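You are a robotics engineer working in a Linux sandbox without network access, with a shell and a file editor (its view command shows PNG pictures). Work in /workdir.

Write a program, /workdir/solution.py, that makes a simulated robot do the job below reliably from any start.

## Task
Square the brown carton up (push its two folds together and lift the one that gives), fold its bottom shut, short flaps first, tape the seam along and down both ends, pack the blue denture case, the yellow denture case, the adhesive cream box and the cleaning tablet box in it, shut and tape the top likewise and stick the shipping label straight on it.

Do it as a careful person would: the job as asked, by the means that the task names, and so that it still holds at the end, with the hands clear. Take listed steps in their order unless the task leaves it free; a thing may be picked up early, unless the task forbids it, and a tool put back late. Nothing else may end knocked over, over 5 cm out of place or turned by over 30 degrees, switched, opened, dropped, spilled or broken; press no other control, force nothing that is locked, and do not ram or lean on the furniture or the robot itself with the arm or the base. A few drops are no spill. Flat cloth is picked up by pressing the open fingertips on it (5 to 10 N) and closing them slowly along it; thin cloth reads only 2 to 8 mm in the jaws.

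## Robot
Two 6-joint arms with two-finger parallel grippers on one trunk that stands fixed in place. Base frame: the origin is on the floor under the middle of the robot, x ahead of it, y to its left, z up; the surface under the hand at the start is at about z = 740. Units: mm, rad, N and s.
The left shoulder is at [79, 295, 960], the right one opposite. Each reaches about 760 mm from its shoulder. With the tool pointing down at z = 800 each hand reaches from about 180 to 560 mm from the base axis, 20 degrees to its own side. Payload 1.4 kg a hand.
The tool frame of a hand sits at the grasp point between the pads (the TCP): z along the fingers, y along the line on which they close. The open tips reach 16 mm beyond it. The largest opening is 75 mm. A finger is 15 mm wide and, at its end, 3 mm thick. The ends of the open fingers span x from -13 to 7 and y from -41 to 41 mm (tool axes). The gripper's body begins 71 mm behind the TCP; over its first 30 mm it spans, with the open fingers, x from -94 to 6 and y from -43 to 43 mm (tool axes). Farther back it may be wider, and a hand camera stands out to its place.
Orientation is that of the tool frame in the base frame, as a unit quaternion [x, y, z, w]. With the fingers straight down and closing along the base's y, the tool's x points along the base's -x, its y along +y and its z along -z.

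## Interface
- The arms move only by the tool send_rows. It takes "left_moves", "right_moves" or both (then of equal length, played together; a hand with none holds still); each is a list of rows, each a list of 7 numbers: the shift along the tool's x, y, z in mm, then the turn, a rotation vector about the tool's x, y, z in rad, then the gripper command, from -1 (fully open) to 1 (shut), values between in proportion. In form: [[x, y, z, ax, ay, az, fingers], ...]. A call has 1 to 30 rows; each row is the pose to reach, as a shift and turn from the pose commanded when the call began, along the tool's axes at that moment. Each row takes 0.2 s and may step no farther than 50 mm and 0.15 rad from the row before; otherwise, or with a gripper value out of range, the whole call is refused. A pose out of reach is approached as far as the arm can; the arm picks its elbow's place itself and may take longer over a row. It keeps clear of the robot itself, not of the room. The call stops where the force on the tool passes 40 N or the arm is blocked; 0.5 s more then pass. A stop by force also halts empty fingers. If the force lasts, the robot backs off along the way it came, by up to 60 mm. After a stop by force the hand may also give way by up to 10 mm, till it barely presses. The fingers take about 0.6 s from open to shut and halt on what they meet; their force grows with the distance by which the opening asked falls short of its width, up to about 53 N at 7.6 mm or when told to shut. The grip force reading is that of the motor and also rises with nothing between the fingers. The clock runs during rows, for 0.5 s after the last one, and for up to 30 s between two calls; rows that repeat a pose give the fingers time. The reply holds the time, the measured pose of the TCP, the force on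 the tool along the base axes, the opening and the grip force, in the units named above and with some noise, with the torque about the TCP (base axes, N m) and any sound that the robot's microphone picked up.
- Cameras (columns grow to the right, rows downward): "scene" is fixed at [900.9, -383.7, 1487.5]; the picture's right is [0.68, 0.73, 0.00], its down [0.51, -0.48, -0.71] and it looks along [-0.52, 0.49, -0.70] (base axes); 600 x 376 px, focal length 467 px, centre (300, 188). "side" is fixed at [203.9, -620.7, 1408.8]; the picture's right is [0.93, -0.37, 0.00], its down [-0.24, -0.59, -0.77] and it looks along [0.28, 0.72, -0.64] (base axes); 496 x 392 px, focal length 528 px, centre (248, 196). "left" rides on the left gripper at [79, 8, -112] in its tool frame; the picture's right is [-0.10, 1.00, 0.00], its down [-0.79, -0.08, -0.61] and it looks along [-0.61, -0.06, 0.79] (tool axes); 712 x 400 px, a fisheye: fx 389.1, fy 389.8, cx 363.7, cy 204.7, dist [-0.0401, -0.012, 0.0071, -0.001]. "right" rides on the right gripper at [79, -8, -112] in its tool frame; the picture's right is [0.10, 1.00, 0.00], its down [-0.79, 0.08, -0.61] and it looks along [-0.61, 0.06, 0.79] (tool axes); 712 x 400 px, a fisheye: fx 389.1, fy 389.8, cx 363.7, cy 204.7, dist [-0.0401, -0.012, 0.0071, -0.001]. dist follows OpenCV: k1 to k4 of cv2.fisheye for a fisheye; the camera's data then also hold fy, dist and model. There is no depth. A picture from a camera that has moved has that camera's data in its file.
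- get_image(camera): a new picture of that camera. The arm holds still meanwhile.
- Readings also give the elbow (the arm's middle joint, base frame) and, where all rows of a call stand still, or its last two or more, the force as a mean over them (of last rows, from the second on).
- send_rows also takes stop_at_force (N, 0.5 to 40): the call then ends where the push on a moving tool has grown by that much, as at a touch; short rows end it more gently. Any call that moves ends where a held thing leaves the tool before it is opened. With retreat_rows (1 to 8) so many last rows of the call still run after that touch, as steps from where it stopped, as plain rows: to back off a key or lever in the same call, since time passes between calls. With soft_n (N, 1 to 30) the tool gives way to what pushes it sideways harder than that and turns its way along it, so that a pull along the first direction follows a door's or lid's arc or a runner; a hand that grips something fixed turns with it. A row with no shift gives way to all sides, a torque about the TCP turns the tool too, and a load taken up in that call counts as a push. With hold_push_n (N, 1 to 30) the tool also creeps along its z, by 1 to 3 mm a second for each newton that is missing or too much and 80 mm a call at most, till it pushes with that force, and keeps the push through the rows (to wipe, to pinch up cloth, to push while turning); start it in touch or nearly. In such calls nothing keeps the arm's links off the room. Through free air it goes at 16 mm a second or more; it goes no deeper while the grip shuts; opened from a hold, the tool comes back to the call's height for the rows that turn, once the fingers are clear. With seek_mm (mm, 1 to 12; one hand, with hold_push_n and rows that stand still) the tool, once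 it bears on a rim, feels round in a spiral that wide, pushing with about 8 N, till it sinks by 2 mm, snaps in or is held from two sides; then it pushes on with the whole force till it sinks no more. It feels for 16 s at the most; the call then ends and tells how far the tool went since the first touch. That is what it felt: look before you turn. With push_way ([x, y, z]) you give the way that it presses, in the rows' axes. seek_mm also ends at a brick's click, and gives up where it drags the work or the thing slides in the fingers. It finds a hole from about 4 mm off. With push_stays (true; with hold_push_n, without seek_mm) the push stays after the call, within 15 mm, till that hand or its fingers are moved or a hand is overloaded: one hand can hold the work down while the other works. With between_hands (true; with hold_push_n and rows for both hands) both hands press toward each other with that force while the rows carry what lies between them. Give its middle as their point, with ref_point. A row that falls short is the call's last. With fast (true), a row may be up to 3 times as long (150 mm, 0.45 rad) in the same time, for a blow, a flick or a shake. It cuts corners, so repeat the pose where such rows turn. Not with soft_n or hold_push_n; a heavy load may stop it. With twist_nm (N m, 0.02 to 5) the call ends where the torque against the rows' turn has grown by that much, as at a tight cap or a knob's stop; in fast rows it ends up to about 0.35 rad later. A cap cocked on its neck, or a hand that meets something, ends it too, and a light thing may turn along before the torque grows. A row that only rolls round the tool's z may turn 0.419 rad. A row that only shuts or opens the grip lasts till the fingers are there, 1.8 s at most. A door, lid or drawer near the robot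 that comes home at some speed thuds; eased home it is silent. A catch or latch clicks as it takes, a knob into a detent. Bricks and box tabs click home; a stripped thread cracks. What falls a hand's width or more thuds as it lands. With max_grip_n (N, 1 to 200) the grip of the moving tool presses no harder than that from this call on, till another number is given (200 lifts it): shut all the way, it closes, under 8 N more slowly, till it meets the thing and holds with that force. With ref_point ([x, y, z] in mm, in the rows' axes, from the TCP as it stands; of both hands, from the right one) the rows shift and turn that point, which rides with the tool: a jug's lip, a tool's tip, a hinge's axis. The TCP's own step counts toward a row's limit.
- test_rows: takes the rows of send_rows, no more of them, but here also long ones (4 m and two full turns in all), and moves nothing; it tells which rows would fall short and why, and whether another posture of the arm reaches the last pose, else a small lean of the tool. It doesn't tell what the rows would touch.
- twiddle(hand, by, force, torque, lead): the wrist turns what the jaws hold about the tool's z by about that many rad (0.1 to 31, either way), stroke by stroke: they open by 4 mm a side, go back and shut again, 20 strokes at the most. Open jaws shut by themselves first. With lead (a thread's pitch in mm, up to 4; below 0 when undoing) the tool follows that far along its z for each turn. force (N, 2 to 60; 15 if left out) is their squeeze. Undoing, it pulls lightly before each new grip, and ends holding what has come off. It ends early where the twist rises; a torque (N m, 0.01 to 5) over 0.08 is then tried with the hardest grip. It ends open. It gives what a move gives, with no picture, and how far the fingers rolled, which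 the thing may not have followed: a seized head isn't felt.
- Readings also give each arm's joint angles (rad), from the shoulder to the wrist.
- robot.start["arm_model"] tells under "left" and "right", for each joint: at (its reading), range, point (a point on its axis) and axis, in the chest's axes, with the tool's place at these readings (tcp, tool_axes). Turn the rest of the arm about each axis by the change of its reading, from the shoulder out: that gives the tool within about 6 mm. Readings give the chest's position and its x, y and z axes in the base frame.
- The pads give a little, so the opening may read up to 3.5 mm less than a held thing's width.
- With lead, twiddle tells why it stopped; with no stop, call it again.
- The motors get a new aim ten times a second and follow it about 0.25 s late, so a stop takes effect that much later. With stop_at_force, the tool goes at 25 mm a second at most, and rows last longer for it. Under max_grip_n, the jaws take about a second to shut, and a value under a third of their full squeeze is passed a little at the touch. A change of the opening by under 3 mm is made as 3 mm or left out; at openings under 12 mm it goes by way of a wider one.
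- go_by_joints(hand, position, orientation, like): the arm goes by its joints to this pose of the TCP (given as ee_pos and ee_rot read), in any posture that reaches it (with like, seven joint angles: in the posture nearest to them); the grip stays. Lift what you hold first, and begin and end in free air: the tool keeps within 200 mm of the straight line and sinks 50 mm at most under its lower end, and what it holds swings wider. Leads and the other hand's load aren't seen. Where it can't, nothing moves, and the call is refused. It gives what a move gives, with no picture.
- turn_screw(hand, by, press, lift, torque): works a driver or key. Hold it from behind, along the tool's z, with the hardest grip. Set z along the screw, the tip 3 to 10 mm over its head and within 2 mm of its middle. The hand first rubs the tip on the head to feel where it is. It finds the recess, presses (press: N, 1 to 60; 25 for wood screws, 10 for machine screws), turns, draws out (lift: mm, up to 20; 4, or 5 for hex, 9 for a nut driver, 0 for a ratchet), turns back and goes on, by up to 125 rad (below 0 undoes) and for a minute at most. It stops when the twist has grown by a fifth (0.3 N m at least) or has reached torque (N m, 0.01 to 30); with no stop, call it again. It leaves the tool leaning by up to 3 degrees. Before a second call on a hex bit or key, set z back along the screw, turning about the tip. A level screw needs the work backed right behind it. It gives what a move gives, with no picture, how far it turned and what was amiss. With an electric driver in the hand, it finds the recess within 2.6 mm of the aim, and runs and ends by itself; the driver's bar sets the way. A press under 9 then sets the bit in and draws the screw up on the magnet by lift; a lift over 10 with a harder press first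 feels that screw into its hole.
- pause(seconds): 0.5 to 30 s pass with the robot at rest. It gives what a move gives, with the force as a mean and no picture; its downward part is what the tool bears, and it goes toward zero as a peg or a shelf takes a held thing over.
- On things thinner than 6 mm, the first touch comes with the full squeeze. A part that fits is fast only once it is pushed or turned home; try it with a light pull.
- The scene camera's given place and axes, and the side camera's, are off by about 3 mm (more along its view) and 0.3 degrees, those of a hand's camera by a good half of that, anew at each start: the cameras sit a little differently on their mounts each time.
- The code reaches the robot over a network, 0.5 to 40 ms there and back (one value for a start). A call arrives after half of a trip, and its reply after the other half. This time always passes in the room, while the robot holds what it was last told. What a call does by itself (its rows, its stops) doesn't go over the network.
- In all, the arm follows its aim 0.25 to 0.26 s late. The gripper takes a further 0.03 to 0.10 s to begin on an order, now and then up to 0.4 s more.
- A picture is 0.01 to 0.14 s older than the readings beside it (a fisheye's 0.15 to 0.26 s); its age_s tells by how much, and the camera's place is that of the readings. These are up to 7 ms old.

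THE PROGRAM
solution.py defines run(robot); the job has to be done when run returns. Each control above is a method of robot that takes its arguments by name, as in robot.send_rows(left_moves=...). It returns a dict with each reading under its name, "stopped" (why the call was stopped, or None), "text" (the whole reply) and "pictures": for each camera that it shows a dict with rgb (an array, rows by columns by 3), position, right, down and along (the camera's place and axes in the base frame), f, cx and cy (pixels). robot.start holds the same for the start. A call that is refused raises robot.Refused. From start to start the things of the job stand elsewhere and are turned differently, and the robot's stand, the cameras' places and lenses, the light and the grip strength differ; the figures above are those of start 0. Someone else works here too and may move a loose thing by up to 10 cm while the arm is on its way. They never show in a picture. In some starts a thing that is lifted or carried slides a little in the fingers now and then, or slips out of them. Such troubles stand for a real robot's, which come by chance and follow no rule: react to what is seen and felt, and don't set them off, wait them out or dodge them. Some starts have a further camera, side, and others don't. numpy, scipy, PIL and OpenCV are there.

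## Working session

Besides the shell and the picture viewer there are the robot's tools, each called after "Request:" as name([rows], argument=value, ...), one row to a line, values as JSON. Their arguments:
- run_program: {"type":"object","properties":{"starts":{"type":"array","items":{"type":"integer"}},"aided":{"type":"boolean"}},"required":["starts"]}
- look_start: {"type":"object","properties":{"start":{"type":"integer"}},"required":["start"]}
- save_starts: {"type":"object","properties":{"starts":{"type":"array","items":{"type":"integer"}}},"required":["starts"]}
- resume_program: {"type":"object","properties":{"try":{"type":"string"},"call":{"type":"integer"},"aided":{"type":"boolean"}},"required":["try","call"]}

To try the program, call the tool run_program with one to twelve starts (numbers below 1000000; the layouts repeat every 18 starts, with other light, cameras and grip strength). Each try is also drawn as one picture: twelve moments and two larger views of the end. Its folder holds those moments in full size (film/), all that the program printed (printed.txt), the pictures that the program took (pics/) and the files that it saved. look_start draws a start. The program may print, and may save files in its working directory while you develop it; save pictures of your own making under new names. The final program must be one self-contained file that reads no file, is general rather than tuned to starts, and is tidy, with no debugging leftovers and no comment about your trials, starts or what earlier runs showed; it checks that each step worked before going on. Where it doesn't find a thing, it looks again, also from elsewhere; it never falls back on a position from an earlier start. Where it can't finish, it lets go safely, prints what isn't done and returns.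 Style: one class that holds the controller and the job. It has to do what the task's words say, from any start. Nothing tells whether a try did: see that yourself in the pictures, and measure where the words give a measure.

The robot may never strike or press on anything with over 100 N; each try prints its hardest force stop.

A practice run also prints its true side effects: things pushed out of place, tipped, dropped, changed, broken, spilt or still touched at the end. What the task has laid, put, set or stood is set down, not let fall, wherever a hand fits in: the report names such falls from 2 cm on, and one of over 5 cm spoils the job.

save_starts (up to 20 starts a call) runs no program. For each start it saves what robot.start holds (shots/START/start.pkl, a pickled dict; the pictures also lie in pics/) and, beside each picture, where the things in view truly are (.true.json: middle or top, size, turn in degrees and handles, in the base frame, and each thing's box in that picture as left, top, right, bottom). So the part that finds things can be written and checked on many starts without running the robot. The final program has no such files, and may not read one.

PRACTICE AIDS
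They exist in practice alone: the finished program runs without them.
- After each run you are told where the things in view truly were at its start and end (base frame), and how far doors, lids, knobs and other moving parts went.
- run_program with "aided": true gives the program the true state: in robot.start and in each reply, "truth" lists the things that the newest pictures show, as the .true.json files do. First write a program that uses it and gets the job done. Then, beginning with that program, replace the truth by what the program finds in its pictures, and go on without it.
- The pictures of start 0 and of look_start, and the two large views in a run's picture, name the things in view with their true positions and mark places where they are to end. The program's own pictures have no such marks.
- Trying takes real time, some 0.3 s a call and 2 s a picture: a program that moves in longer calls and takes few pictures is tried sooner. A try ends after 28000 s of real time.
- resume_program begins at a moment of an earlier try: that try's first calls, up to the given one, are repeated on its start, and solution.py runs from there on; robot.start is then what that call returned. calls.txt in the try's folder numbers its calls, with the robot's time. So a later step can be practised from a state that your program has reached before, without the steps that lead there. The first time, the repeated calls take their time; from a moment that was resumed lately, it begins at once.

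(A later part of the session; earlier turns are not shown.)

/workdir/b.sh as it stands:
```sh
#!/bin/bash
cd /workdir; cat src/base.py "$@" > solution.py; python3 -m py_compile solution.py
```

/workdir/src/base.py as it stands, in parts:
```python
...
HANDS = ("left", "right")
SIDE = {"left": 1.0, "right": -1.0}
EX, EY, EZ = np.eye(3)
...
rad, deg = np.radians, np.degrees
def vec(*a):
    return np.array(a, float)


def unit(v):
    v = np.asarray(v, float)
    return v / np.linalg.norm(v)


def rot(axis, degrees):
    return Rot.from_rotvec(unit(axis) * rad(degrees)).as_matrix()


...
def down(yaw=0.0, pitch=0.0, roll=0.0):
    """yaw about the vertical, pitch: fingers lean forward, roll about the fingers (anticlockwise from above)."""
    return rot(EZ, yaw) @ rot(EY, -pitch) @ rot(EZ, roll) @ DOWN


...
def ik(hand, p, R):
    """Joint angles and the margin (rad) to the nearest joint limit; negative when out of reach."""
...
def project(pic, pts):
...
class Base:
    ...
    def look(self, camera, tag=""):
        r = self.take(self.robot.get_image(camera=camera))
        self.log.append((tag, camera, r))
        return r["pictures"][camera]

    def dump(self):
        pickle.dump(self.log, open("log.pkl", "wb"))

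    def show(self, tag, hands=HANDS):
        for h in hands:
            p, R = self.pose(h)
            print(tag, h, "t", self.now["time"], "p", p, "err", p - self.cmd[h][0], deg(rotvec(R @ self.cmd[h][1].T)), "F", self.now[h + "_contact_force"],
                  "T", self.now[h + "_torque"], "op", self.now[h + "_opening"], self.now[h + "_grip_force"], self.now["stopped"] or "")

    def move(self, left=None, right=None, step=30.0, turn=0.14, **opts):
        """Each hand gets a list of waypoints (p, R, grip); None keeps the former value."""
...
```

```bash
cd /workdir; cat > mont.py <<'E'
import sys,cv2,numpy as np
# usage: mont.py out cols scale files...
out,cols,sc=sys.argv[1],int(sys.argv[2]),float(sys.argv[3])
ims=[]
for f in sys.argv[4:]:
    im=cv2.imread(f); im=cv2.resize(im,None,fx=sc,fy=sc,interpolation=cv2.INTER_CUBIC if sc>1 else cv2.INTER_AREA)
    cv2.putText(im,f.split('/')[-1][:-4],(5,16),0,0.5,(0,255,255),1); ims.append(im)
h=max(i.shape[0] for i in ims); w=max(i.shape[1] for i in ims)
ims=[cv2.copyMakeBorder(i,0,h-i.shape[0],0,w-i.shape[1],0) for i in ims]
while len(ims)%cols: ims.append(np.zeros_like(ims[0]))
cv2.imwrite(out,np.vstack([np.hstack(ims[i:i+cols]) for i in range(0,len(ims),cols)]))
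E
P=runs/002_start5/pics; python3 mont.py v/a.png 2 1.25 $P/002_left.png $P/005_left.png $P/009_left.png $P/014_left.png $P/006_right.png $P/010_right.png
```

```text
(no output)
```

View /workdir/v/a.png

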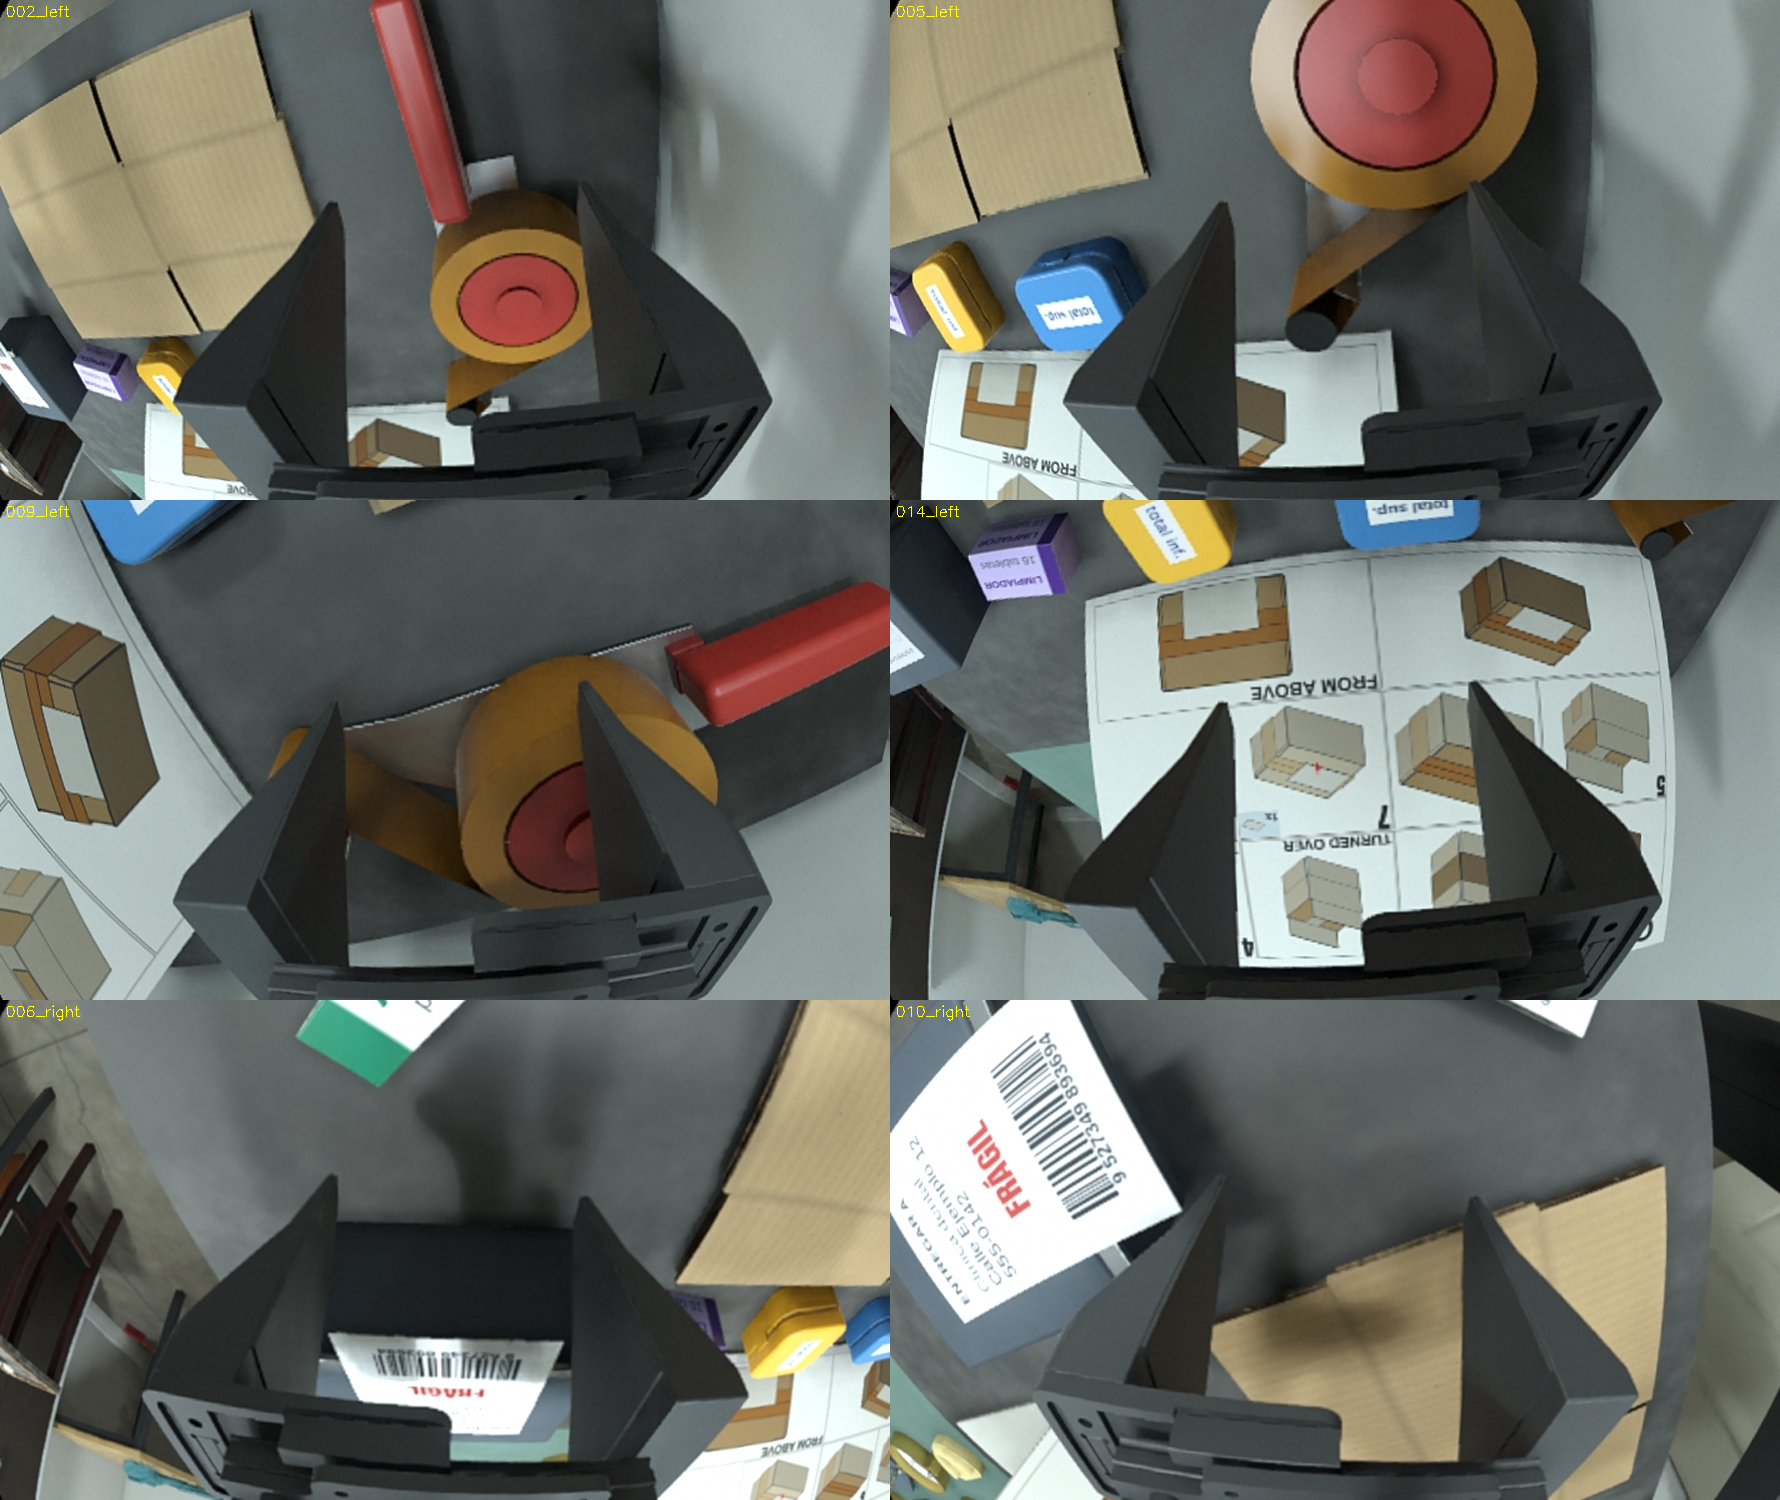

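```bash
cd /workdir; cat > t_cam.py <<'E'
import sys; sys.path.insert(0,'src')
from base import *
from scipy.optimize import least_squares
import itertools
def corners(t):
    c=vec(*t['centre']); s=vec(*t['size'])/2
    return np.array([c+rot(EZ,t['yaw'])@(s*np.array(k)) for k in itertools.product((-1,1),repeat=3)])
def moved(pic,x,about):
    D=Rot.from_rotvec(x[3:]).as_matrix(); p=dict(pic)
    p['position']=about+D@(pic['position']-about)+x[:3]
    for k in('right','down','along'): p[k]=D@pic[k]
    return p
for s in range(18):
    st=pickle.load(open(f'shots/{s}/start.pkl','rb'))
    for cam in ('left','right','scene'):
        pic=st['pictures'][cam]; H,W=pic['rgb'].shape[:2]
        T=[t for t in json.load(open(f'shots/{s}/pics/000_{cam}.true.json'))['things'] if 'box' in t and 'size' in t and 'centre' in t]
        if len(T)<4: continue
        about=vec(*st[cam+'_ee_pos']) if cam!='scene' else pic['position']
        def res(x):
            p=moved(pic,x,about); r=[]
            for t in T:
                u=project(p,corners(t)); b=np.r_[u.min(0),u.max(0)]
                ok=np.array([t['box'][0]>0,t['box'][1]>0,t['box'][2]<W-1,t['box'][3]<H-1])
                r+=list((b-t['box'])[ok])
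            return np.r_[r,x[:3]/(20 if cam!='scene' else 3)]
        f=least_squares(res,np.zeros(6),loss='soft_l1')
        if cam!='scene' or s<3: print(s,cam,len(T),'dp',f.x[:3].round(1),'drot',deg(f.x[3:]),'rms0 %.1f rms %.2f'%(res(np.zeros(6)).std(),f.fun.std()), st.get(cam+'_joint angles'))
E
python3 t_cam.py
```

```text
0 left 5 dp [-12.2 -12.4  15.5] drot [ 4.72  1.27 -0.41] rms0 11.7 rms 8.21 [0.255, 0.199, 0.0, 1.705, 1.234, 1.58, 0.255]
0 right 4 dp [-7.4  0.6 -3.6] drot [-3.49  0.31 -1.2 ] rms0 16.9 rms 15.56 [0.616, 0.401, 0.0, 1.438, 1.297, 1.559, 0.609]
0 scene 5 dp [ 1.8 -1.5  3.1] drot [-0.28  0.16  0.37] rms0 3.3 rms 2.43 None
1 left 4 dp [-35.3 -50.2   2.8] drot [ 5.07 -1.1   7.81] rms0 9.3 rms 2.93 [0.274, 0.227, 0.0, 1.672, 1.237, 1.564, 0.274]
1 scene 4 dp [-0.2 -0.3  0.4] drot [ 0.07  0.17 -0.  ] rms0 1.2 rms 1.10 None
2 left 5 dp [-16.5 -13.2  -3.6] drot [ 2.22 -4.32  2.79] rms0 10.5 rms 9.57 [0.291, 0.253, 0.0, 1.639, 1.25, 1.566, 0.291]
2 right 4 dp [-43.4   6.1 -60.5] drot [ -9.49 -16.81   6.97] rms0 24.7 rms 21.16 [0.616, 0.407, 0.0, 1.431, 1.302, 1.578, 0.614]
2 scene 5 dp [-0.2 -0.7  0.2] drot [ 0.05  0.16 -0.26] rms0 1.3 rms 1.26 None
3 left 5 dp [ -6.4 -42.4  29.2] drot [7.17 1.51 4.57] rms0 11.4 rms 9.77 [0.15, 0.066, 0.0, 1.6, 1.475, 1.578, 0.148]
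3 right 5 dp [ 0.6 -1.8 12.8] drot [-0.47  3.31 -0.27] rms0 8.5 rms 8.10 [-0.34, 0.115, 0.0, 1.815, 1.22, 1.58, -0.339]
5 left 6 dp [-27.2 -36.6  17.3] drot [5.89 1.59 5.94] rms0 16.2 rms 13.94 [0.265, 0.211, 0.0, 1.689, 1.232, 1.578, 0.264]
5 right 6 dp [10.4 -4.6 -0.3] drot [ 2.56  2.71 -0.78] rms0 8.9 rms 7.36 [-0.417, 0.112, 0.0, 1.58, 1.443, 1.587, -0.414]
6 left 5 dp [-16.1 -17.5  15.8] drot [0.48 0.09 5.13] rms0 11.1 rms 6.95 [0.077, 0.227, 0.0, 1.669, 1.241, 1.564, 0.075]
6 right 5 dp [1.8 3.9 2.9] drot [ 0.22  1.64 -0.53] rms0 4.5 rms 4.28 [-0.288, 0.117, 0.0, 1.676, 1.358, 1.583, -0.283]
7 left 4 dp [-11.7 -16.3  -6.5] drot [-0.4  -1.64  0.26] rms0 7.6 rms 5.23 [0.703, 0.161, 0.0, 1.552, 1.424, 1.56, 0.698]
8 left 4 dp [-14.9 -12.2   7.2] drot [1.28 2.97 4.23] rms0 10.6 rms 1.22 [0.166, 0.082, 0.0, 1.557, 1.487, 1.559, 0.164]
8 right 5 dp [ 8.6 -6.   8.9] drot [2.99 1.23 1.32] rms0 10.8 rms 9.93 [-0.333, 0.12, 0.0, 1.808, 1.213, 1.585, -0.328]
9 left 4 dp [ -1.8 -10.4  18.4] drot [3.42 2.92 0.99] rms0 10.2 rms 5.67 [0.407, 0.049, 0.0, 1.655, 1.436, 1.578, 0.407]
9 right 4 dp [ -3.8  -1.2 176.8] drot [-6.73  8.69 -1.21] rms0 6.1 rms 3.07 [-0.483, 0.101, 0.0, 1.587, 1.445, 1.583, -0.476]
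10 left 5 dp [-20.9 -16.3   0.4] drot [ 3.71 -2.56  1.15] rms0 12.0 rms 9.34 [0.374, 0.367, 0.0, 1.485, 1.285, 1.574, 0.37]
10 right 5 dp [-0.6  0.9 -2. ] drot [-0.75 -1.95  1.07] rms0 2.8 rms 1.57 [-0.508, 0.105, 0.0, 1.82, 1.22, 1.58, -0.504]
11 left 5 dp [  0.  -32.8  20.1] drot [5.09 1.22 2.34] rms0 17.1 rms 13.89 [0.07, 0.23, 0.0, 1.67, 1.241, 1.56, 0.07]
11 right 6 dp [-5.4 -5.  19.2] drot [-1.97  1.64 -2.64] rms0 12.2 rms 9.16 [-0.363, 0.117, 0.0, 1.815, 1.215, 1.585, -0.36]
12 left 7 dp [ 73.1 -17.9 156.8] drot [ 4.25 20.07 -5.  ] rms0 34.1 rms 21.58 [-1.031, 0.045, 0.0, 1.881, 1.211, 1.585, -1.026]
12 right 5 dp [5.3 5.6 0.5] drot [2.93 1.33 0.29] rms0 4.4 rms 1.29 [-0.148, 0.133, 0.0, 1.789, 1.234, 1.585, -0.148]
13 left 4 dp [-17.7 -23.8  17.1] drot [ 0.01 -0.02  2.33] rms0 7.8 rms 2.19 [0.15, 0.225, 0.0, 1.674, 1.241, 1.578, 0.148]
13 right 5 dp [-41.9 -20.2  45.9] drot [-2.05  2.   -5.78] rms0 22.9 rms 13.29 [-0.4, 0.105, 0.0, 1.709, 1.323, 1.583, -0.394]
14 left 5 dp [ -2.5 -16.8  16.1] drot [ 4.9   2.14 -0.3 ] rms0 16.5 rms 13.09 [0.295, 0.253, 0.0, 1.637, 1.25, 1.581, 0.293]
14 right 5 dp [ 19.1 -32.5 104.2] drot [-2.43  6.6   0.46] rms0 10.3 rms 4.30 [-0.463, 0.113, 0.0, 1.812, 1.218, 1.581, -0.457]
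15 left 7 dp [-47.7 -53.9  31.9] drot [9.74 2.34 6.91] rms0 17.1 rms 8.24 [0.185, 0.096, 0.0, 1.712, 1.316, 1.578, 0.185]
15 right 6 dp [-45.6 -21.1  23.5] drot [-3.84 -9.67 -0.59] rms0 15.9 rms 9.08 [-0.436, 0.099, 0.0, 1.696, 1.34, 1.581, -0.429]
16 left 6 dp [-26.5 -36.   11.7] drot [ 2.06 -3.96  4.7 ] rms0 12.5 rms 8.64 [0.424, 0.087, 0.0, 1.564, 1.494, 1.564, 0.422]
16 right 5 dp [-20.6  -3.    2.1] drot [-2.24  0.9  -2.23] rms0 18.4 rms 15.78 [0.539, 0.265, 0.0, 1.621, 1.246, 1.562, 0.534]
17 left 5 dp [12.3 -2.5 31.5] drot [3.03 4.83 2.11] rms0 13.0 rms 6.79 [0.518, 0.23, 0.0, 1.52, 1.384, 1.578, 0.517]
17 right 6 dp [-7.4 -0.8 -5.7] drot [-1.03 -1.31 -1.01] rms0 14.6 rms 14.60 [-0.646, 0.08, 0.0, 1.658, 1.396, 1.574, -0.642]
```

```bash
cd /workdir; cat > e2.py <<'E'

def run(robot):
    b = Base(robot)
    lw = b.truth["brown carton left wall"]
    c = vec(*lw["pivot"]) - vec(0, 25, 0)
    rng = np.random.default_rng(1)
    for h, o in (("left", "right"), ("right", "left")):
        b.move(**{o: (vec(280, 420 * SIDE[o], 1000), down(0), -1)})
        n = 0
        while n < 16:
            R = down(rng.uniform(-40, 40) - 30 * SIDE[h], rng.uniform(-25, 45), rng.uniform(-80, 80) + 30 * SIDE[h]) @ rot(EX, rng.uniform(-20, 20))
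            view = R @ unit(vec(-0.4, 0, 0.9))
            p = c - view * rng.uniform(260, 360) - R @ vec(79, 0, -112) + rng.uniform(-30, 30, 3)
            q, m = ik(h, p, R)
            cam = p + R @ vec(79, 0, -112)
            if m < 0.1 or p[2] < 850 or cam[2] < 900 or view[2] > -0.6 or p[0] > c[0] + 130 or min(cam[0], p[0]) < 200 or abs(p[1] - c[1]) > 200:
                continue
            n += 1
            b.move(**{h: (p, R, -1)})
            b.move(**{h: (p, R, -1)})
            b.show("c", [h])
            b.look(h)
    b.dump()
E
./b.sh e2.py
```

```text
(no output)
```

Request:
run_program(starts=[5,8], aided=true)

```text
start 5: the program ran to its end; ended at 101 s after 98 calls; force stops 0; side effects: none; picture: runs/003_start5/film.png
truly, at the start (base frame, mm): blue denture case middle [568.0, 219.0, 758.0], turned -82.0 degrees; brown carton inside top [348.0, 178.0, 813.0], turned -86.0 degrees; yellow denture case middle [569.0, 84.0, 758.0], turned 11.0 degrees; adhesive cream box middle [366.0, -171.0, 752.0], turned 144.0 degrees; cleaning tablet box middle [573.0, -31.0, 757.0], turned -102.0 degrees; shipping label middle [530.0, -160.0, 815.0], turned -86.0 degrees; brown carton left bottom flap middle [308.0, 200.0, 748.0], turned to 0.0 degrees (shut 90.0, open 0.0); brown carton left wall middle [388.0, 206.0, 748.0], turned to 2.0 degrees (shut 90.0, open 0.0); brown carton front bottom flap middle [306.0, 175.0, 742.0], turned to 0.0 degrees (shut 90.0, open 0.0); brown carton left top flap middle [468.0, 211.0, 748.0], turned to 0.0 degrees (shut 90.0, open 0.0); brown carton front top flap middle [474.0, 187.0, 742.0], turned to 0.0 degrees (shut 90.0, open 0.0); brown carton back bottom flap middle [316.0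, 35.0, 751.0], turned to 0.0 degrees (shut 90.0, open 0.0); brown carton back wall middle [400.0, 41.0, 751.0], turned to 178.0 degrees (shut 90.0, open 0.0); red tape gun middle [418.0, 395.0, 769.0], turned 9.0 degrees; brown carton right bottom flap middle [322.0, 10.0, 744.0], turned to -0.0 degrees (shut 90.0, open 0.0); brown carton right wall middle [402.0, 16.0, 744.0], turned to 2.0 degrees (shut 90.0, open 0.0)
truly, at the end (base frame, mm): brown carton middle [390.0, 181.0, 742.0], turned -86.0 degrees; blue denture case middle [568.0, 219.0, 758.0], turned -82.0 degrees; brown carton inside top [348.0, 178.0, 813.0], turned -86.0 degrees; yellow denture case middle [569.0, 84.0, 758.0], turned 11.0 degrees; adhesive cream box middle [366.0, -171.0, 752.0], turned 144.0 degrees; cleaning tablet box middle [573.0, -31.0, 757.0], turned -102.0 degrees; shipping label middle [530.0, -160.0, 815.0], turned -86.0 degrees; brown carton back wall middle [400.0, 41.0, 751.0], turned to 178.0 degrees (shut 90.0, open 0.0); brown carton back bottom flap middle [316.0, 35.0, 751.0], turned to 0.0 degrees (shut 90.0, open 0.0); brown carton right bottom flap middle [322.0, 10.0, 744.0], turned to -0.0 degrees (shut 90.0, open 0.0); brown carton back top flap middle [484.0, 47.0, 751.0], turned to 0.0 degrees (shut 90.0, open 0.0); brown carton front bottom flap middle [306.0, 175.0, 742.0], turned to 0.0 degrees (shut 90.0, open 0.0); brown carton left wall middle [388.0, 206.0, 748.0], turned to 2.0 degrees (shut 90.0, open 0.0); brown carton front top flap middle [474.0, 187.0, 742.0], turned to 0.0 degrees (shut 90.0, open 0.0); brown carton left bottom flap middle [308.0, 200.0, 748.0], turned to 0.0 degrees (shut 90.0, open 0.0); brown carton left top flap middle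 [468.0, 211.0, 748.0], turned to 0.0 degrees (shut 90.0, open 0.0)
truly, parts that move: brown carton left bottom flap turns from 90 (shut) to 0 (open) degrees: 0 at the start, 0 to 0 on the way, 0 at the end; brown carton left wall turns from 90 (shut) to 0 (open) degrees: 2 at the start, 2 to 2 on the way, 2 at the end; brown carton front bottom flap turns from 90 (shut) to 0 (open) degrees: 0 at the start, 0 to 0 on the way, 0 at the end; brown carton left top flap turns from 90 (shut) to 0 (open) degrees: 0 at the start, 0 to 0 on the way, 0 at the end; brown carton front top flap turns from 90 (shut) to 0 (open) degrees: 0 at the start, 0 to 0 on the way, 0 at the end; brown carton back bottom flap turns from 90 (shut) to 0 (open) degrees: 0 at the start, 0 to 0 on the way, 0 at the end; brown carton back wall turns from 90 (shut) to 0 (open) degrees: 178 at the start, 178 to 178 on the way, 178 at the end; brown carton right bottom flap turns from 90 (shut) to 0 (open) degrees: -0 at the start, -0 to -0 on the way, -0 at the end
1] F [-3.5, 2.5, -1.2] T [-0.06, -0.02, 0.02] op 75.0 0.1 
c left t 49.4 p [323.1 169.3 865.5] err [ 0.69 -0.32 -1.88] [ 0.81  0.21 -0.15] F [2.7, -0.9, 0.4] T [0.09, 0.04, -0.03] op 75.0 0.1 
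c left t 51.2 p [335.7 160.3 898.3] err [-1.77 -0.02  0.14] [-0.69 -0.04  0.64] F [-2.2, 1.7, -1.5] T [-0.07, 0.01, 0.05] op 75.0 0.0 
c right t 58.0 p [428.3 -11.3 918.4] err [ 0.43 -0.82  4.61] [-0.06 -0.69 -0.51] F [-4.6, -3.4, -1.5] T [0.0, -0.06, -0.02] op 75.0 0.1 
c right t 63.2 p [301.4 120.8 913.9] err [-0.43  0.43  4.73] [ 0.69 -0.18  0.2 ] F [-2.0, -3.9, -1.7] T [0.03, 0.01, 0.03] op 75.0 0.1 
c right t 65.9 p [359.9  26.3 869.1] err [-1.25 -1.01  1.71] [-0.14 -0.33 -0.51] F [-3.1, -1.7, 0.6] T [-0.04, -0.03, -0.02] op 75.0 0.1 
c right t 68.2 p [331.   50.6 944.1] err [ 0.6  -0.8  -5.02] [-0.28  0.51  0.17] F [1.7, 1.2, -0.3] T [-0.04, -0.03, 0.02] op 75.0 0.1 
c right t 72.0 p [325.2  75.3 899.7] err [-2.32 -0.73  3.36] [ 0.58  0.38 -0.34] F [-3.2, -4.1, -1.3] T [0.05, 0.06, -0.06] op 75.0 0.0 
c right t 74.0 p [320.5  -0.1 883.6] err [-4.03  0.26 -1.82] [-0.5   0.57  0.88] F [2.2, 4.1, -0.1] T [-0.01, 0.04, 0.04] op 75.0 0.1 
c right t 77.4 p [302.3 104.8 919.6] err [ 1.02 -1.63  3.41] [ 0.17 -0.55  0.21] F [-3.2, -3.6, -0.8] T [0.01, -0.06, 0.05] op 75.0 0.1 
c right t 80.2 p [321.1  56.6 948. ] err [-1.52 -0.47 -6.58] [-0.98  0.2  -0.03] F [0.2, 0.1, -1.6] T [0.04, -0.06, -0.06] op 75.0 0.0 
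c right t 82.2 p [317.9  29.4 927.2] err [-0.75  0.68 -4.51] [-1.01  0.31 -0.13] F [2.9, 3.2, 1.5] T [-0.07, 0.0, -0.08] op 75.0 0.1 
c right t 84.1 p [348.3  32.2 860.2] err [-0.88  3.5   9.28] [ 0.64 -0.52  0.72] F [-0.2, 1.3, 0.9] T [-0.02, 0.0, 0.08] op 75.0 0.1 
c right t 86.5 p [316.1  27.9 911.3] err [-0.55  1.76 -4.41] [ 0.34  0.79 -0.5 ] F [2.2, 3.2, 0.6] T [0.05, 0.03, -0.01] op 75.0 0.0 
c right t 89.0 p [313.7  87.9 859.3] err [-1.33  1.    4.6 ] [ 0.49 -0.72  0.67] F [-2.8, -6.3, -0.2] T [0.05, -0.01, 0.02] op 75.0 0.1 
c right t 91.5 p [365.6   8.  876.1] err [-0.96  1.04 -1.87] [-0.81 -0.04 -0.36] F [2.0, 3.3, 0.0] T [-0.06, -0.03, -0.01] op 75.0 0.2 
c right t 96.3 p [340.4 119.3 870.3] err [ 1.88 -1.6  -1.21] [-0.56 -0.32  0.11] F [3.0, 2.9, 0.9] T [-0.07, -0.04, 0.01] op 75.0 0.0 
c right t 99.6 p [339.9  43.  891.5] err [-0.95  1.25 -4.32] [-0.87  0.14 -0.27] F [2.9, 2.9, 0.0] T [-0.04, 0.03, -0.07] op 75.0 0.1 
c right t 101.4 p [394.1  19.5 891.5] err [1.02 0.98 4.9 ] [-0.07 -1.01 -0.28] F [-4.9, -3.3, -1.1] T [0.0, -0.04, -0.08] op 75.0 0.2

start 8: the program ran to its end; ended at 100 s after 98 calls; force stops 0; side effects: none; picture: runs/003_start8/film.png
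truly, at the start (base frame, mm): blue denture case middle [607.0, 265.0, 758.0], turned -104.0 degrees; brown carton inside top [358.0, 228.0, 813.0], turned -87.0 degrees; yellow denture case middle [599.0, 162.0, 758.0], turned -87.0 degrees; adhesive cream box middle [420.0, -134.0, 752.0], turned -11.0 degrees; cleaning tablet box middle [599.0, 31.0, 757.0], turned -82.0 degrees; shipping label middle [543.0, -112.0, 815.0], turned -110.0 degrees; brown carton left bottom flap middle [319.0, 252.0, 748.0], turned to 0.0 degrees (shut 90.0, open 0.0); brown carton front bottom flap middle [316.0, 226.0, 742.0], turned to 0.0 degrees (shut 90.0, open 0.0); brown carton left wall middle [399.0, 255.0, 748.0], turned to 2.0 degrees (shut 90.0, open 0.0); brown carton back bottom flap middle [323.0, 87.0, 751.0], turned to 0.0 degrees (shut 90.0, open 0.0); brown carton left top flap middle [479.0, 259.0, 748.0], turned to 0.0 degrees (shut 90.0, open 0.0); brown carton back wall middle [407.0, 90.0, 751.0], turned to 178.0 degrees (shut 90.0, open 0.0); brown carton front top flap middle [484.0, 234.0, 742.0], turned to 0.0 degrees (shut 90.0, open 0.0); brown carton right bottom flap middle [328.0, 62.0, 744.0], turned to -0.0 degrees (shut 90.0, open 0.0); brown carton right wall middle [408.0, 65.0, 744.0], turned to 2.0 degrees (shut 90.0, open 0.0); brown carton back top flap middle [490.0, 94.0, 751.0], turned to 0.0 degrees (shut 90.0, open 0.0)
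truly, at the end (base frame, mm): brown carton middle [400.0, 230.0, 742.0], turned -87.0 degrees; blue denture case middle [607.0, 265.0, 758.0], turned -104.0 degrees; brown carton inside top [358.0, 228.0, 813.0], turned -87.0 degrees; yellow denture case middle [599.0, 162.0, 758.0], turned -87.0 degrees; adhesive cream box middle [420.0, -134.0, 752.0], turned -11.0 degrees; cleaning tablet box middle [599.0, 31.0, 757.0], turned -82.0 degrees; shipping label middle [543.0, -112.0, 815.0], turned -110.0 degrees; brown carton back bottom flap middle [323.0, 87.0, 751.0], turned to 0.0 degrees (shut 90.0, open 0.0); brown carton right bottom flap middle [328.0, 62.0, 744.0], turned to -0.0 degrees (shut 90.0, open 0.0); brown carton back wall middle [407.0, 90.0, 751.0], turned to 178.0 degrees (shut 90.0, open 0.0); brown carton right wall middle [408.0, 65.0, 744.0], turned to 2.0 degrees (shut 90.0, open 0.0); brown carton right top flap middle [488.0, 69.0, 744.0], turned to -0.0 degrees (shut 90.0, open 0.0); brown carton back top flap middle [490.0, 94.0, 751.0], turned to 0.0 degrees (shut 90.0, open 0.0); brown carton front bottom flap middle [316.0, 226.0, 742.0], turned to 0.0 degrees (shut 90.0, open 0.0); brown carton left bottom flap middle [319.0, 252.0, 748.0], turned to 0.0 degrees (shut 90.0, open 0.0); brown carton left wall middle [399.0, 255.0, 748.0], turned to 2.0 degrees (shut 90.0, open 0.0)
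truly, parts that move: brown carton left bottom flap turns from 90 (shut) to 0 (open) degrees: 0 at the start, 0 to 0 on the way, 0 at the end; brown carton front bottom flap turns from 90 (shut) to 0 (open) degrees: 0 at the start, 0 to 0 on the way, 0 at the end; brown carton left wall turns from 90 (shut) to 0 (open) degrees: 2 at the start, 2 to 2 on the way, 2 at the end; brown carton back bottom flap turns from 90 (shut) to 0 (open) degrees: 0 at the start, 0 to 0 on the way, 0 at the end; brown carton left top flap turns from 90 (shut) to 0 (open) degrees: 0 at the start, 0 to 0 on the way, 0 at the end; brown carton back wall turns from 90 (shut) to 0 (open) degrees: 178 at the start, 178 to 178 on the way, 178 at the end; brown carton front top flap turns from 90 (shut) to 0 (open) degrees: 0 at the start, 0 to 0 on the way, 0 at the end; brown carton right bottom flap turns from 90 (shut) to 0 (open) degrees: -0 at the start, -0 to -0 on the way, -0 at the end
.38 0.57 0.29] F [2.9, -2.2, 0.2] T [0.01, 0.07, 0.01] op 75.1 0.1 
c left t 49.0 p [391.  186.9 884.8] err [0.09 0.61 1.38] [-0.67 -0.24  0.86] F [-4.1, 1.4, 0.6] T [-0.03, -0.02, 0.05] op 75.1 0.1 
c left t 51.2 p [332.1 219.3 865.3] err [ 0.69  0.68 -2.08] [ 0.84  0.15 -0.5 ] F [2.8, -1.2, -0.3] T [0.06, 0.02, -0.04] op 75.1 0.0 
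c right t 58.4 p [368.1  71.5 869.2] err [-2.05 -4.81  1.81] [-0.5  -0.11  0.23] F [-4.0, -3.0, -0.9] T [-0.03, 0.01, 0.03] op 75.1 0.0 
c right t 60.6 p [338.6 101.  944.1] err [-0.8   0.6  -5.02] [-0.46  0.75  0.37] F [3.6, 2.6, 0.1] T [-0.01, 0.01, 0.03] op 75.1 0.1 
c right t 64.5 p [335.4 124.  901.2] err [-1.12 -1.03  4.86] [ 0.87  0.43 -0.66] F [-2.6, -4.2, -1.1] T [0.05, 0.05, 0.01] op 75.1 0.0 
c right t 66.3 p [332.6  50.9 881.5] err [-0.93  2.26 -3.92] [-0.59  0.79  0.74] F [2.2, 4.1, 0.0] T [0.0, 0.03, 0.08] op 75.1 0.0 
c right t 69.8 p [312.1 154.8 920.2] err [ 1.82 -0.63  4.01] [ 0.12 -0.76  0.08] F [-2.5, -5.4, -2.4] T [0.01, -0.05, 0.0] op 75.1 0.0 
c right t 72.4 p [330.4 106.8 946. ] err [-1.22  0.73 -8.58] [-0.89  0.48 -0.36] F [1.5, 2.3, 0.0] T [0.0, -0.04, -0.05] op 75.1 0.1 
c right t 74.5 p [325.8  77.8 925.1] err [-1.85  0.08 -6.61] [-1.14  0.65 -0.35] F [2.6, 4.9, 1.9] T [-0.06, 0.01, -0.04] op 75.1 0.1 
c right t 76.8 p [312.5  97.  900. ] err [ 0.45 -1.6  -6.14] [-0.44  0.9   0.33] F [3.8, 3.8, 0.7] T [-0.08, 0.07, 0.07] op 75.1 0.0 
c right t 79.0 p [357.2  77.8 856.9] err [-0.98  0.1   5.98] [ 0.12 -0.13 -0.26] F [-1.8, -1.8, 1.1] T [-0.04, 0.01, -0.04] op 75.1 0.1 
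c right t 81.5 p [325.1  77.1 911. ] err [-0.55  1.96 -4.71] [ 0.24  0.53 -0.46] F [2.1, 4.5, 0.1] T [0.07, 0.01, -0.03] op 75.1 0.1 
c right t 83.5 p [374.6  56.1 884. ] err [-0.96  0.14  6.03] [ 0.19 -0.54 -0.42] F [-0.6, -1.5, 1.0] T [-0.05, 0.0, -0.05] op 75.1 0.0 
c right t 88.4 p [348.6 167.  866.9] err [ 1.08 -2.9  -4.61] [-0.89  0.33  0.27] F [3.1, 4.5, 0.0] T [-0.01, -0.03, 0.07] op 75.1 0.0 
c right t 91.7 p [349.5  90.7 890. ] err [-0.35 -0.05 -5.82] [-0.63  0.32 -0.44] F [3.8, 4.1, -0.5] T [-0.06, 0.01, -0.05] op 75.1 0.1 
c right t 94.4 p [338.1 140.2 922.6] err [ 0.98 -1.42  4.33] [ 0.35 -0.45  0.24] F [-3.7, -6.3, -1.8] T [0.01, -0.05, 0.05] op 75.1 0.1 
c right t 96.3 p [332.3 103.5 917.9] err [-0.85  0.95 -5.52] [-0.5   0.47 -0.22] F [2.3, 4.3, 0.6] T [-0.06, -0.04, -0.04] op 75.1 0.0 
c right t 99.5 p [334.9  69.  883.2] err [-0.29  0.12  4.76] [ 0.52  0.32 -0.57] F [-1.4, -3.8, 0.2] T [0.01, 0.02, -0.07] op 75.1 0.1
```

```bash
cd /workdir; cat > t_cal.py <<'E'
import sys; sys.path.insert(0,'src')
from base import *
from scipy.optimize import least_squares
from scipy.ndimage import map_coordinates, gaussian_filter
def moved(pic,x,about):
    D=Rot.from_rotvec(x[3:]).as_matrix(); p=dict(pic)
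    p['position']=about+D@(pic['position']-about)+x[:3]
    for k in('right','down','along'): p[k]=D@pic[k]
    return p
def brown(rgb):
    f=rgb.astype(float)+4; s=f.sum(2)
    a=(f[...,0]-f[...,2])/s; g=(f[...,1]-f[...,2])/np.maximum(f[...,0]-f[...,2],1)
    return (a>0.07)&(a<0.26)&(g>0.45)&(g<0.9)&(s>200)
def flatframe(T):
    lw,bw,rw=[T['brown carton '+n+' wall'] for n in('left','back','right')]
    v=vec(*lw['centre'])-vec(*bw['pivot']); v[2]=0; v=unit(v); u=np.cross(v,EZ)
    c=(vec(*lw['pivot'])+vec(*rw['pivot'])+vec(*lw['centre'])+vec(*rw['centre']))/4; c[2]=0
    return c,u,v
def outline(c,u,v):
    segs=[]
    for s in(-1,1):
        segs+=[((s*118,-160,752),(s*118,20,752),(s,0)),((s*116,30,748),(s*116,160,746),(s,0)),((s*50,-164,750),(s*116,-164,750),(0,-1)),((s*50,164,744),(s*116,164,744),(0,1))]
    segs+=[((-44,-166,750),(44,-166,750),(0,-1)),((-44,166,745),(44,166,745),(0,1))]
    P=[];N=[]
    for a,b,n in segs:
        for t in np.linspace(0.05,.95,int(np.linalg.norm(vec(*a)-b)/5)):
            p=vec(*a)*(1-t)+vec(*b)*t; P.append(c+u*p[0]+v*p[1]+EZ*p[2]); N.append(u*n[0]+v*n[1])
    return np.array(P),np.array(N)
def fit(pic,P,N,about,grip):
    m=gaussian_filter(brown(pic['rgb']).astype(float),0.8); x=np.zeros(6); H,W=m.shape
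    for rng in(45,30,15,8,4,3):
        p=moved(pic,x,about); u=project(p,P); T=np.cross(N,EZ); t=project(p,P+T)-u; n=np.stack([t[:,1],-t[:,0]],1); n/=np.linalg.norm(n,axis=1)[:,None]
        n*=np.sign(((project(p,P+N)-u)*n).sum(1))[:,None]
        ks=np.arange(-rng,rng+.1,.5); S=u[:,None]+ks[None,:,None]*n[:,None]
        val=map_coordinates(m,[S[...,1],S[...,0]],order=1); g=map_coordinates(grip,[S[...,1],S[...,0]],order=0,cval=1)
        tg=np.full(len(P),np.nan)
        for i in range(len(P)):
            j=np.where((val[i,:-1]>=.5)&(val[i,1:]<.5))[0]
            if len(j):
                j=j[-1]
                if g[i,j]==0: tg[i]=ks[j]+.5*(val[i,j]-.5)/(val[i,j]-val[i,j+1])
        ok=np.isfinite(tg); tgt=u+tg[:,None]*n
        f=least_squares(lambda y:np.r_[((project(moved(pic,y,about),P[ok])-tgt[ok])*n[ok]).sum(1),y[:3]/10,y[3:]*5],x,loss='cauchy',f_scale=rng/4); x=f.x
    return x,ok.sum(),np.median(abs(f.fun))
if __name__=='__main__':
  out=[]
  for run in sys.argv[1:]:
    log=pickle.load(open(f'runs/{run}/log.pkl','rb')); T={}
    for _,_,r in log: T.update({t['name']:t for t in r['truth']})
    P,N=outline(*flatframe(T)); vis=[]
    for h in HANDS:
        L=[r for _,c,r in log if c==h]
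        mx=np.max([r['pictures'][h]['rgb'].max(2) for r in L],0); bm=np.mean([brown(r['pictures'][h]['rgb']) for r in L],0)
        sd=np.std([r['pictures'][h]['rgb'].astype(float).mean(2) for r in L],0)
        grip=cv2.dilate(((bm==0)&(np.arange(400)[:,None]>130)).astype(np.uint8),np.ones((9,9))).astype(float)
        for r in L:
            pic=r['pictures'][h]; p=vec(*r[h+'_ee_pos']); R=Rot.from_quat(r[h+'_ee_rot']).as_matrix()
            x,n,e=fit(pic,P,N,p,grip)
            q=np.delete(r[h+'_joint angles'],2); qt=ik(h,p+x[:3],Rot.from_rotvec(x[3:]).as_matrix()@R)[0]
            print(run,h[0],n,'%.2f'%e,'dp',x[:3].round(1),'dr',deg(x[3:]).round(1),'tool',deg(R.T@x[3:]).round(1),'dq',deg(qt-q).round(1),'q',deg(q).round())
            out.append((run,h,q,x,n,e,r[h+'_contact_force'],r[h+'_torque']))
            im=pic['rgb'][...,::-1].copy()
            for a in project(moved(pic,x,p),P): cv2.circle(im,tuple(int(round(v)) for v in a),1,(0,0,255),-1)
            vis.append(im)
  pickle.dump(out,open('cal.pkl','wb'))
  cv2.imwrite('v/a.png',np.vstack([np.hstack([vis[i],vis[i+5]]) for i in(0,17)]))
E
python3 t_cal.py 003_start5 003_start8
```

```text
Traceback (most recent call last):
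  File "/workdir/t_cal.py", line 57, in <module>
    pic=r['pictures'][h]; p=vec(*r[h+'_ee_pos']); R=Rot.from_quat(r[h+'_ee_rot']).as_matrix()
                                 ~^^^^^^^^^^^^^
KeyError: 'left_ee_pos'
```

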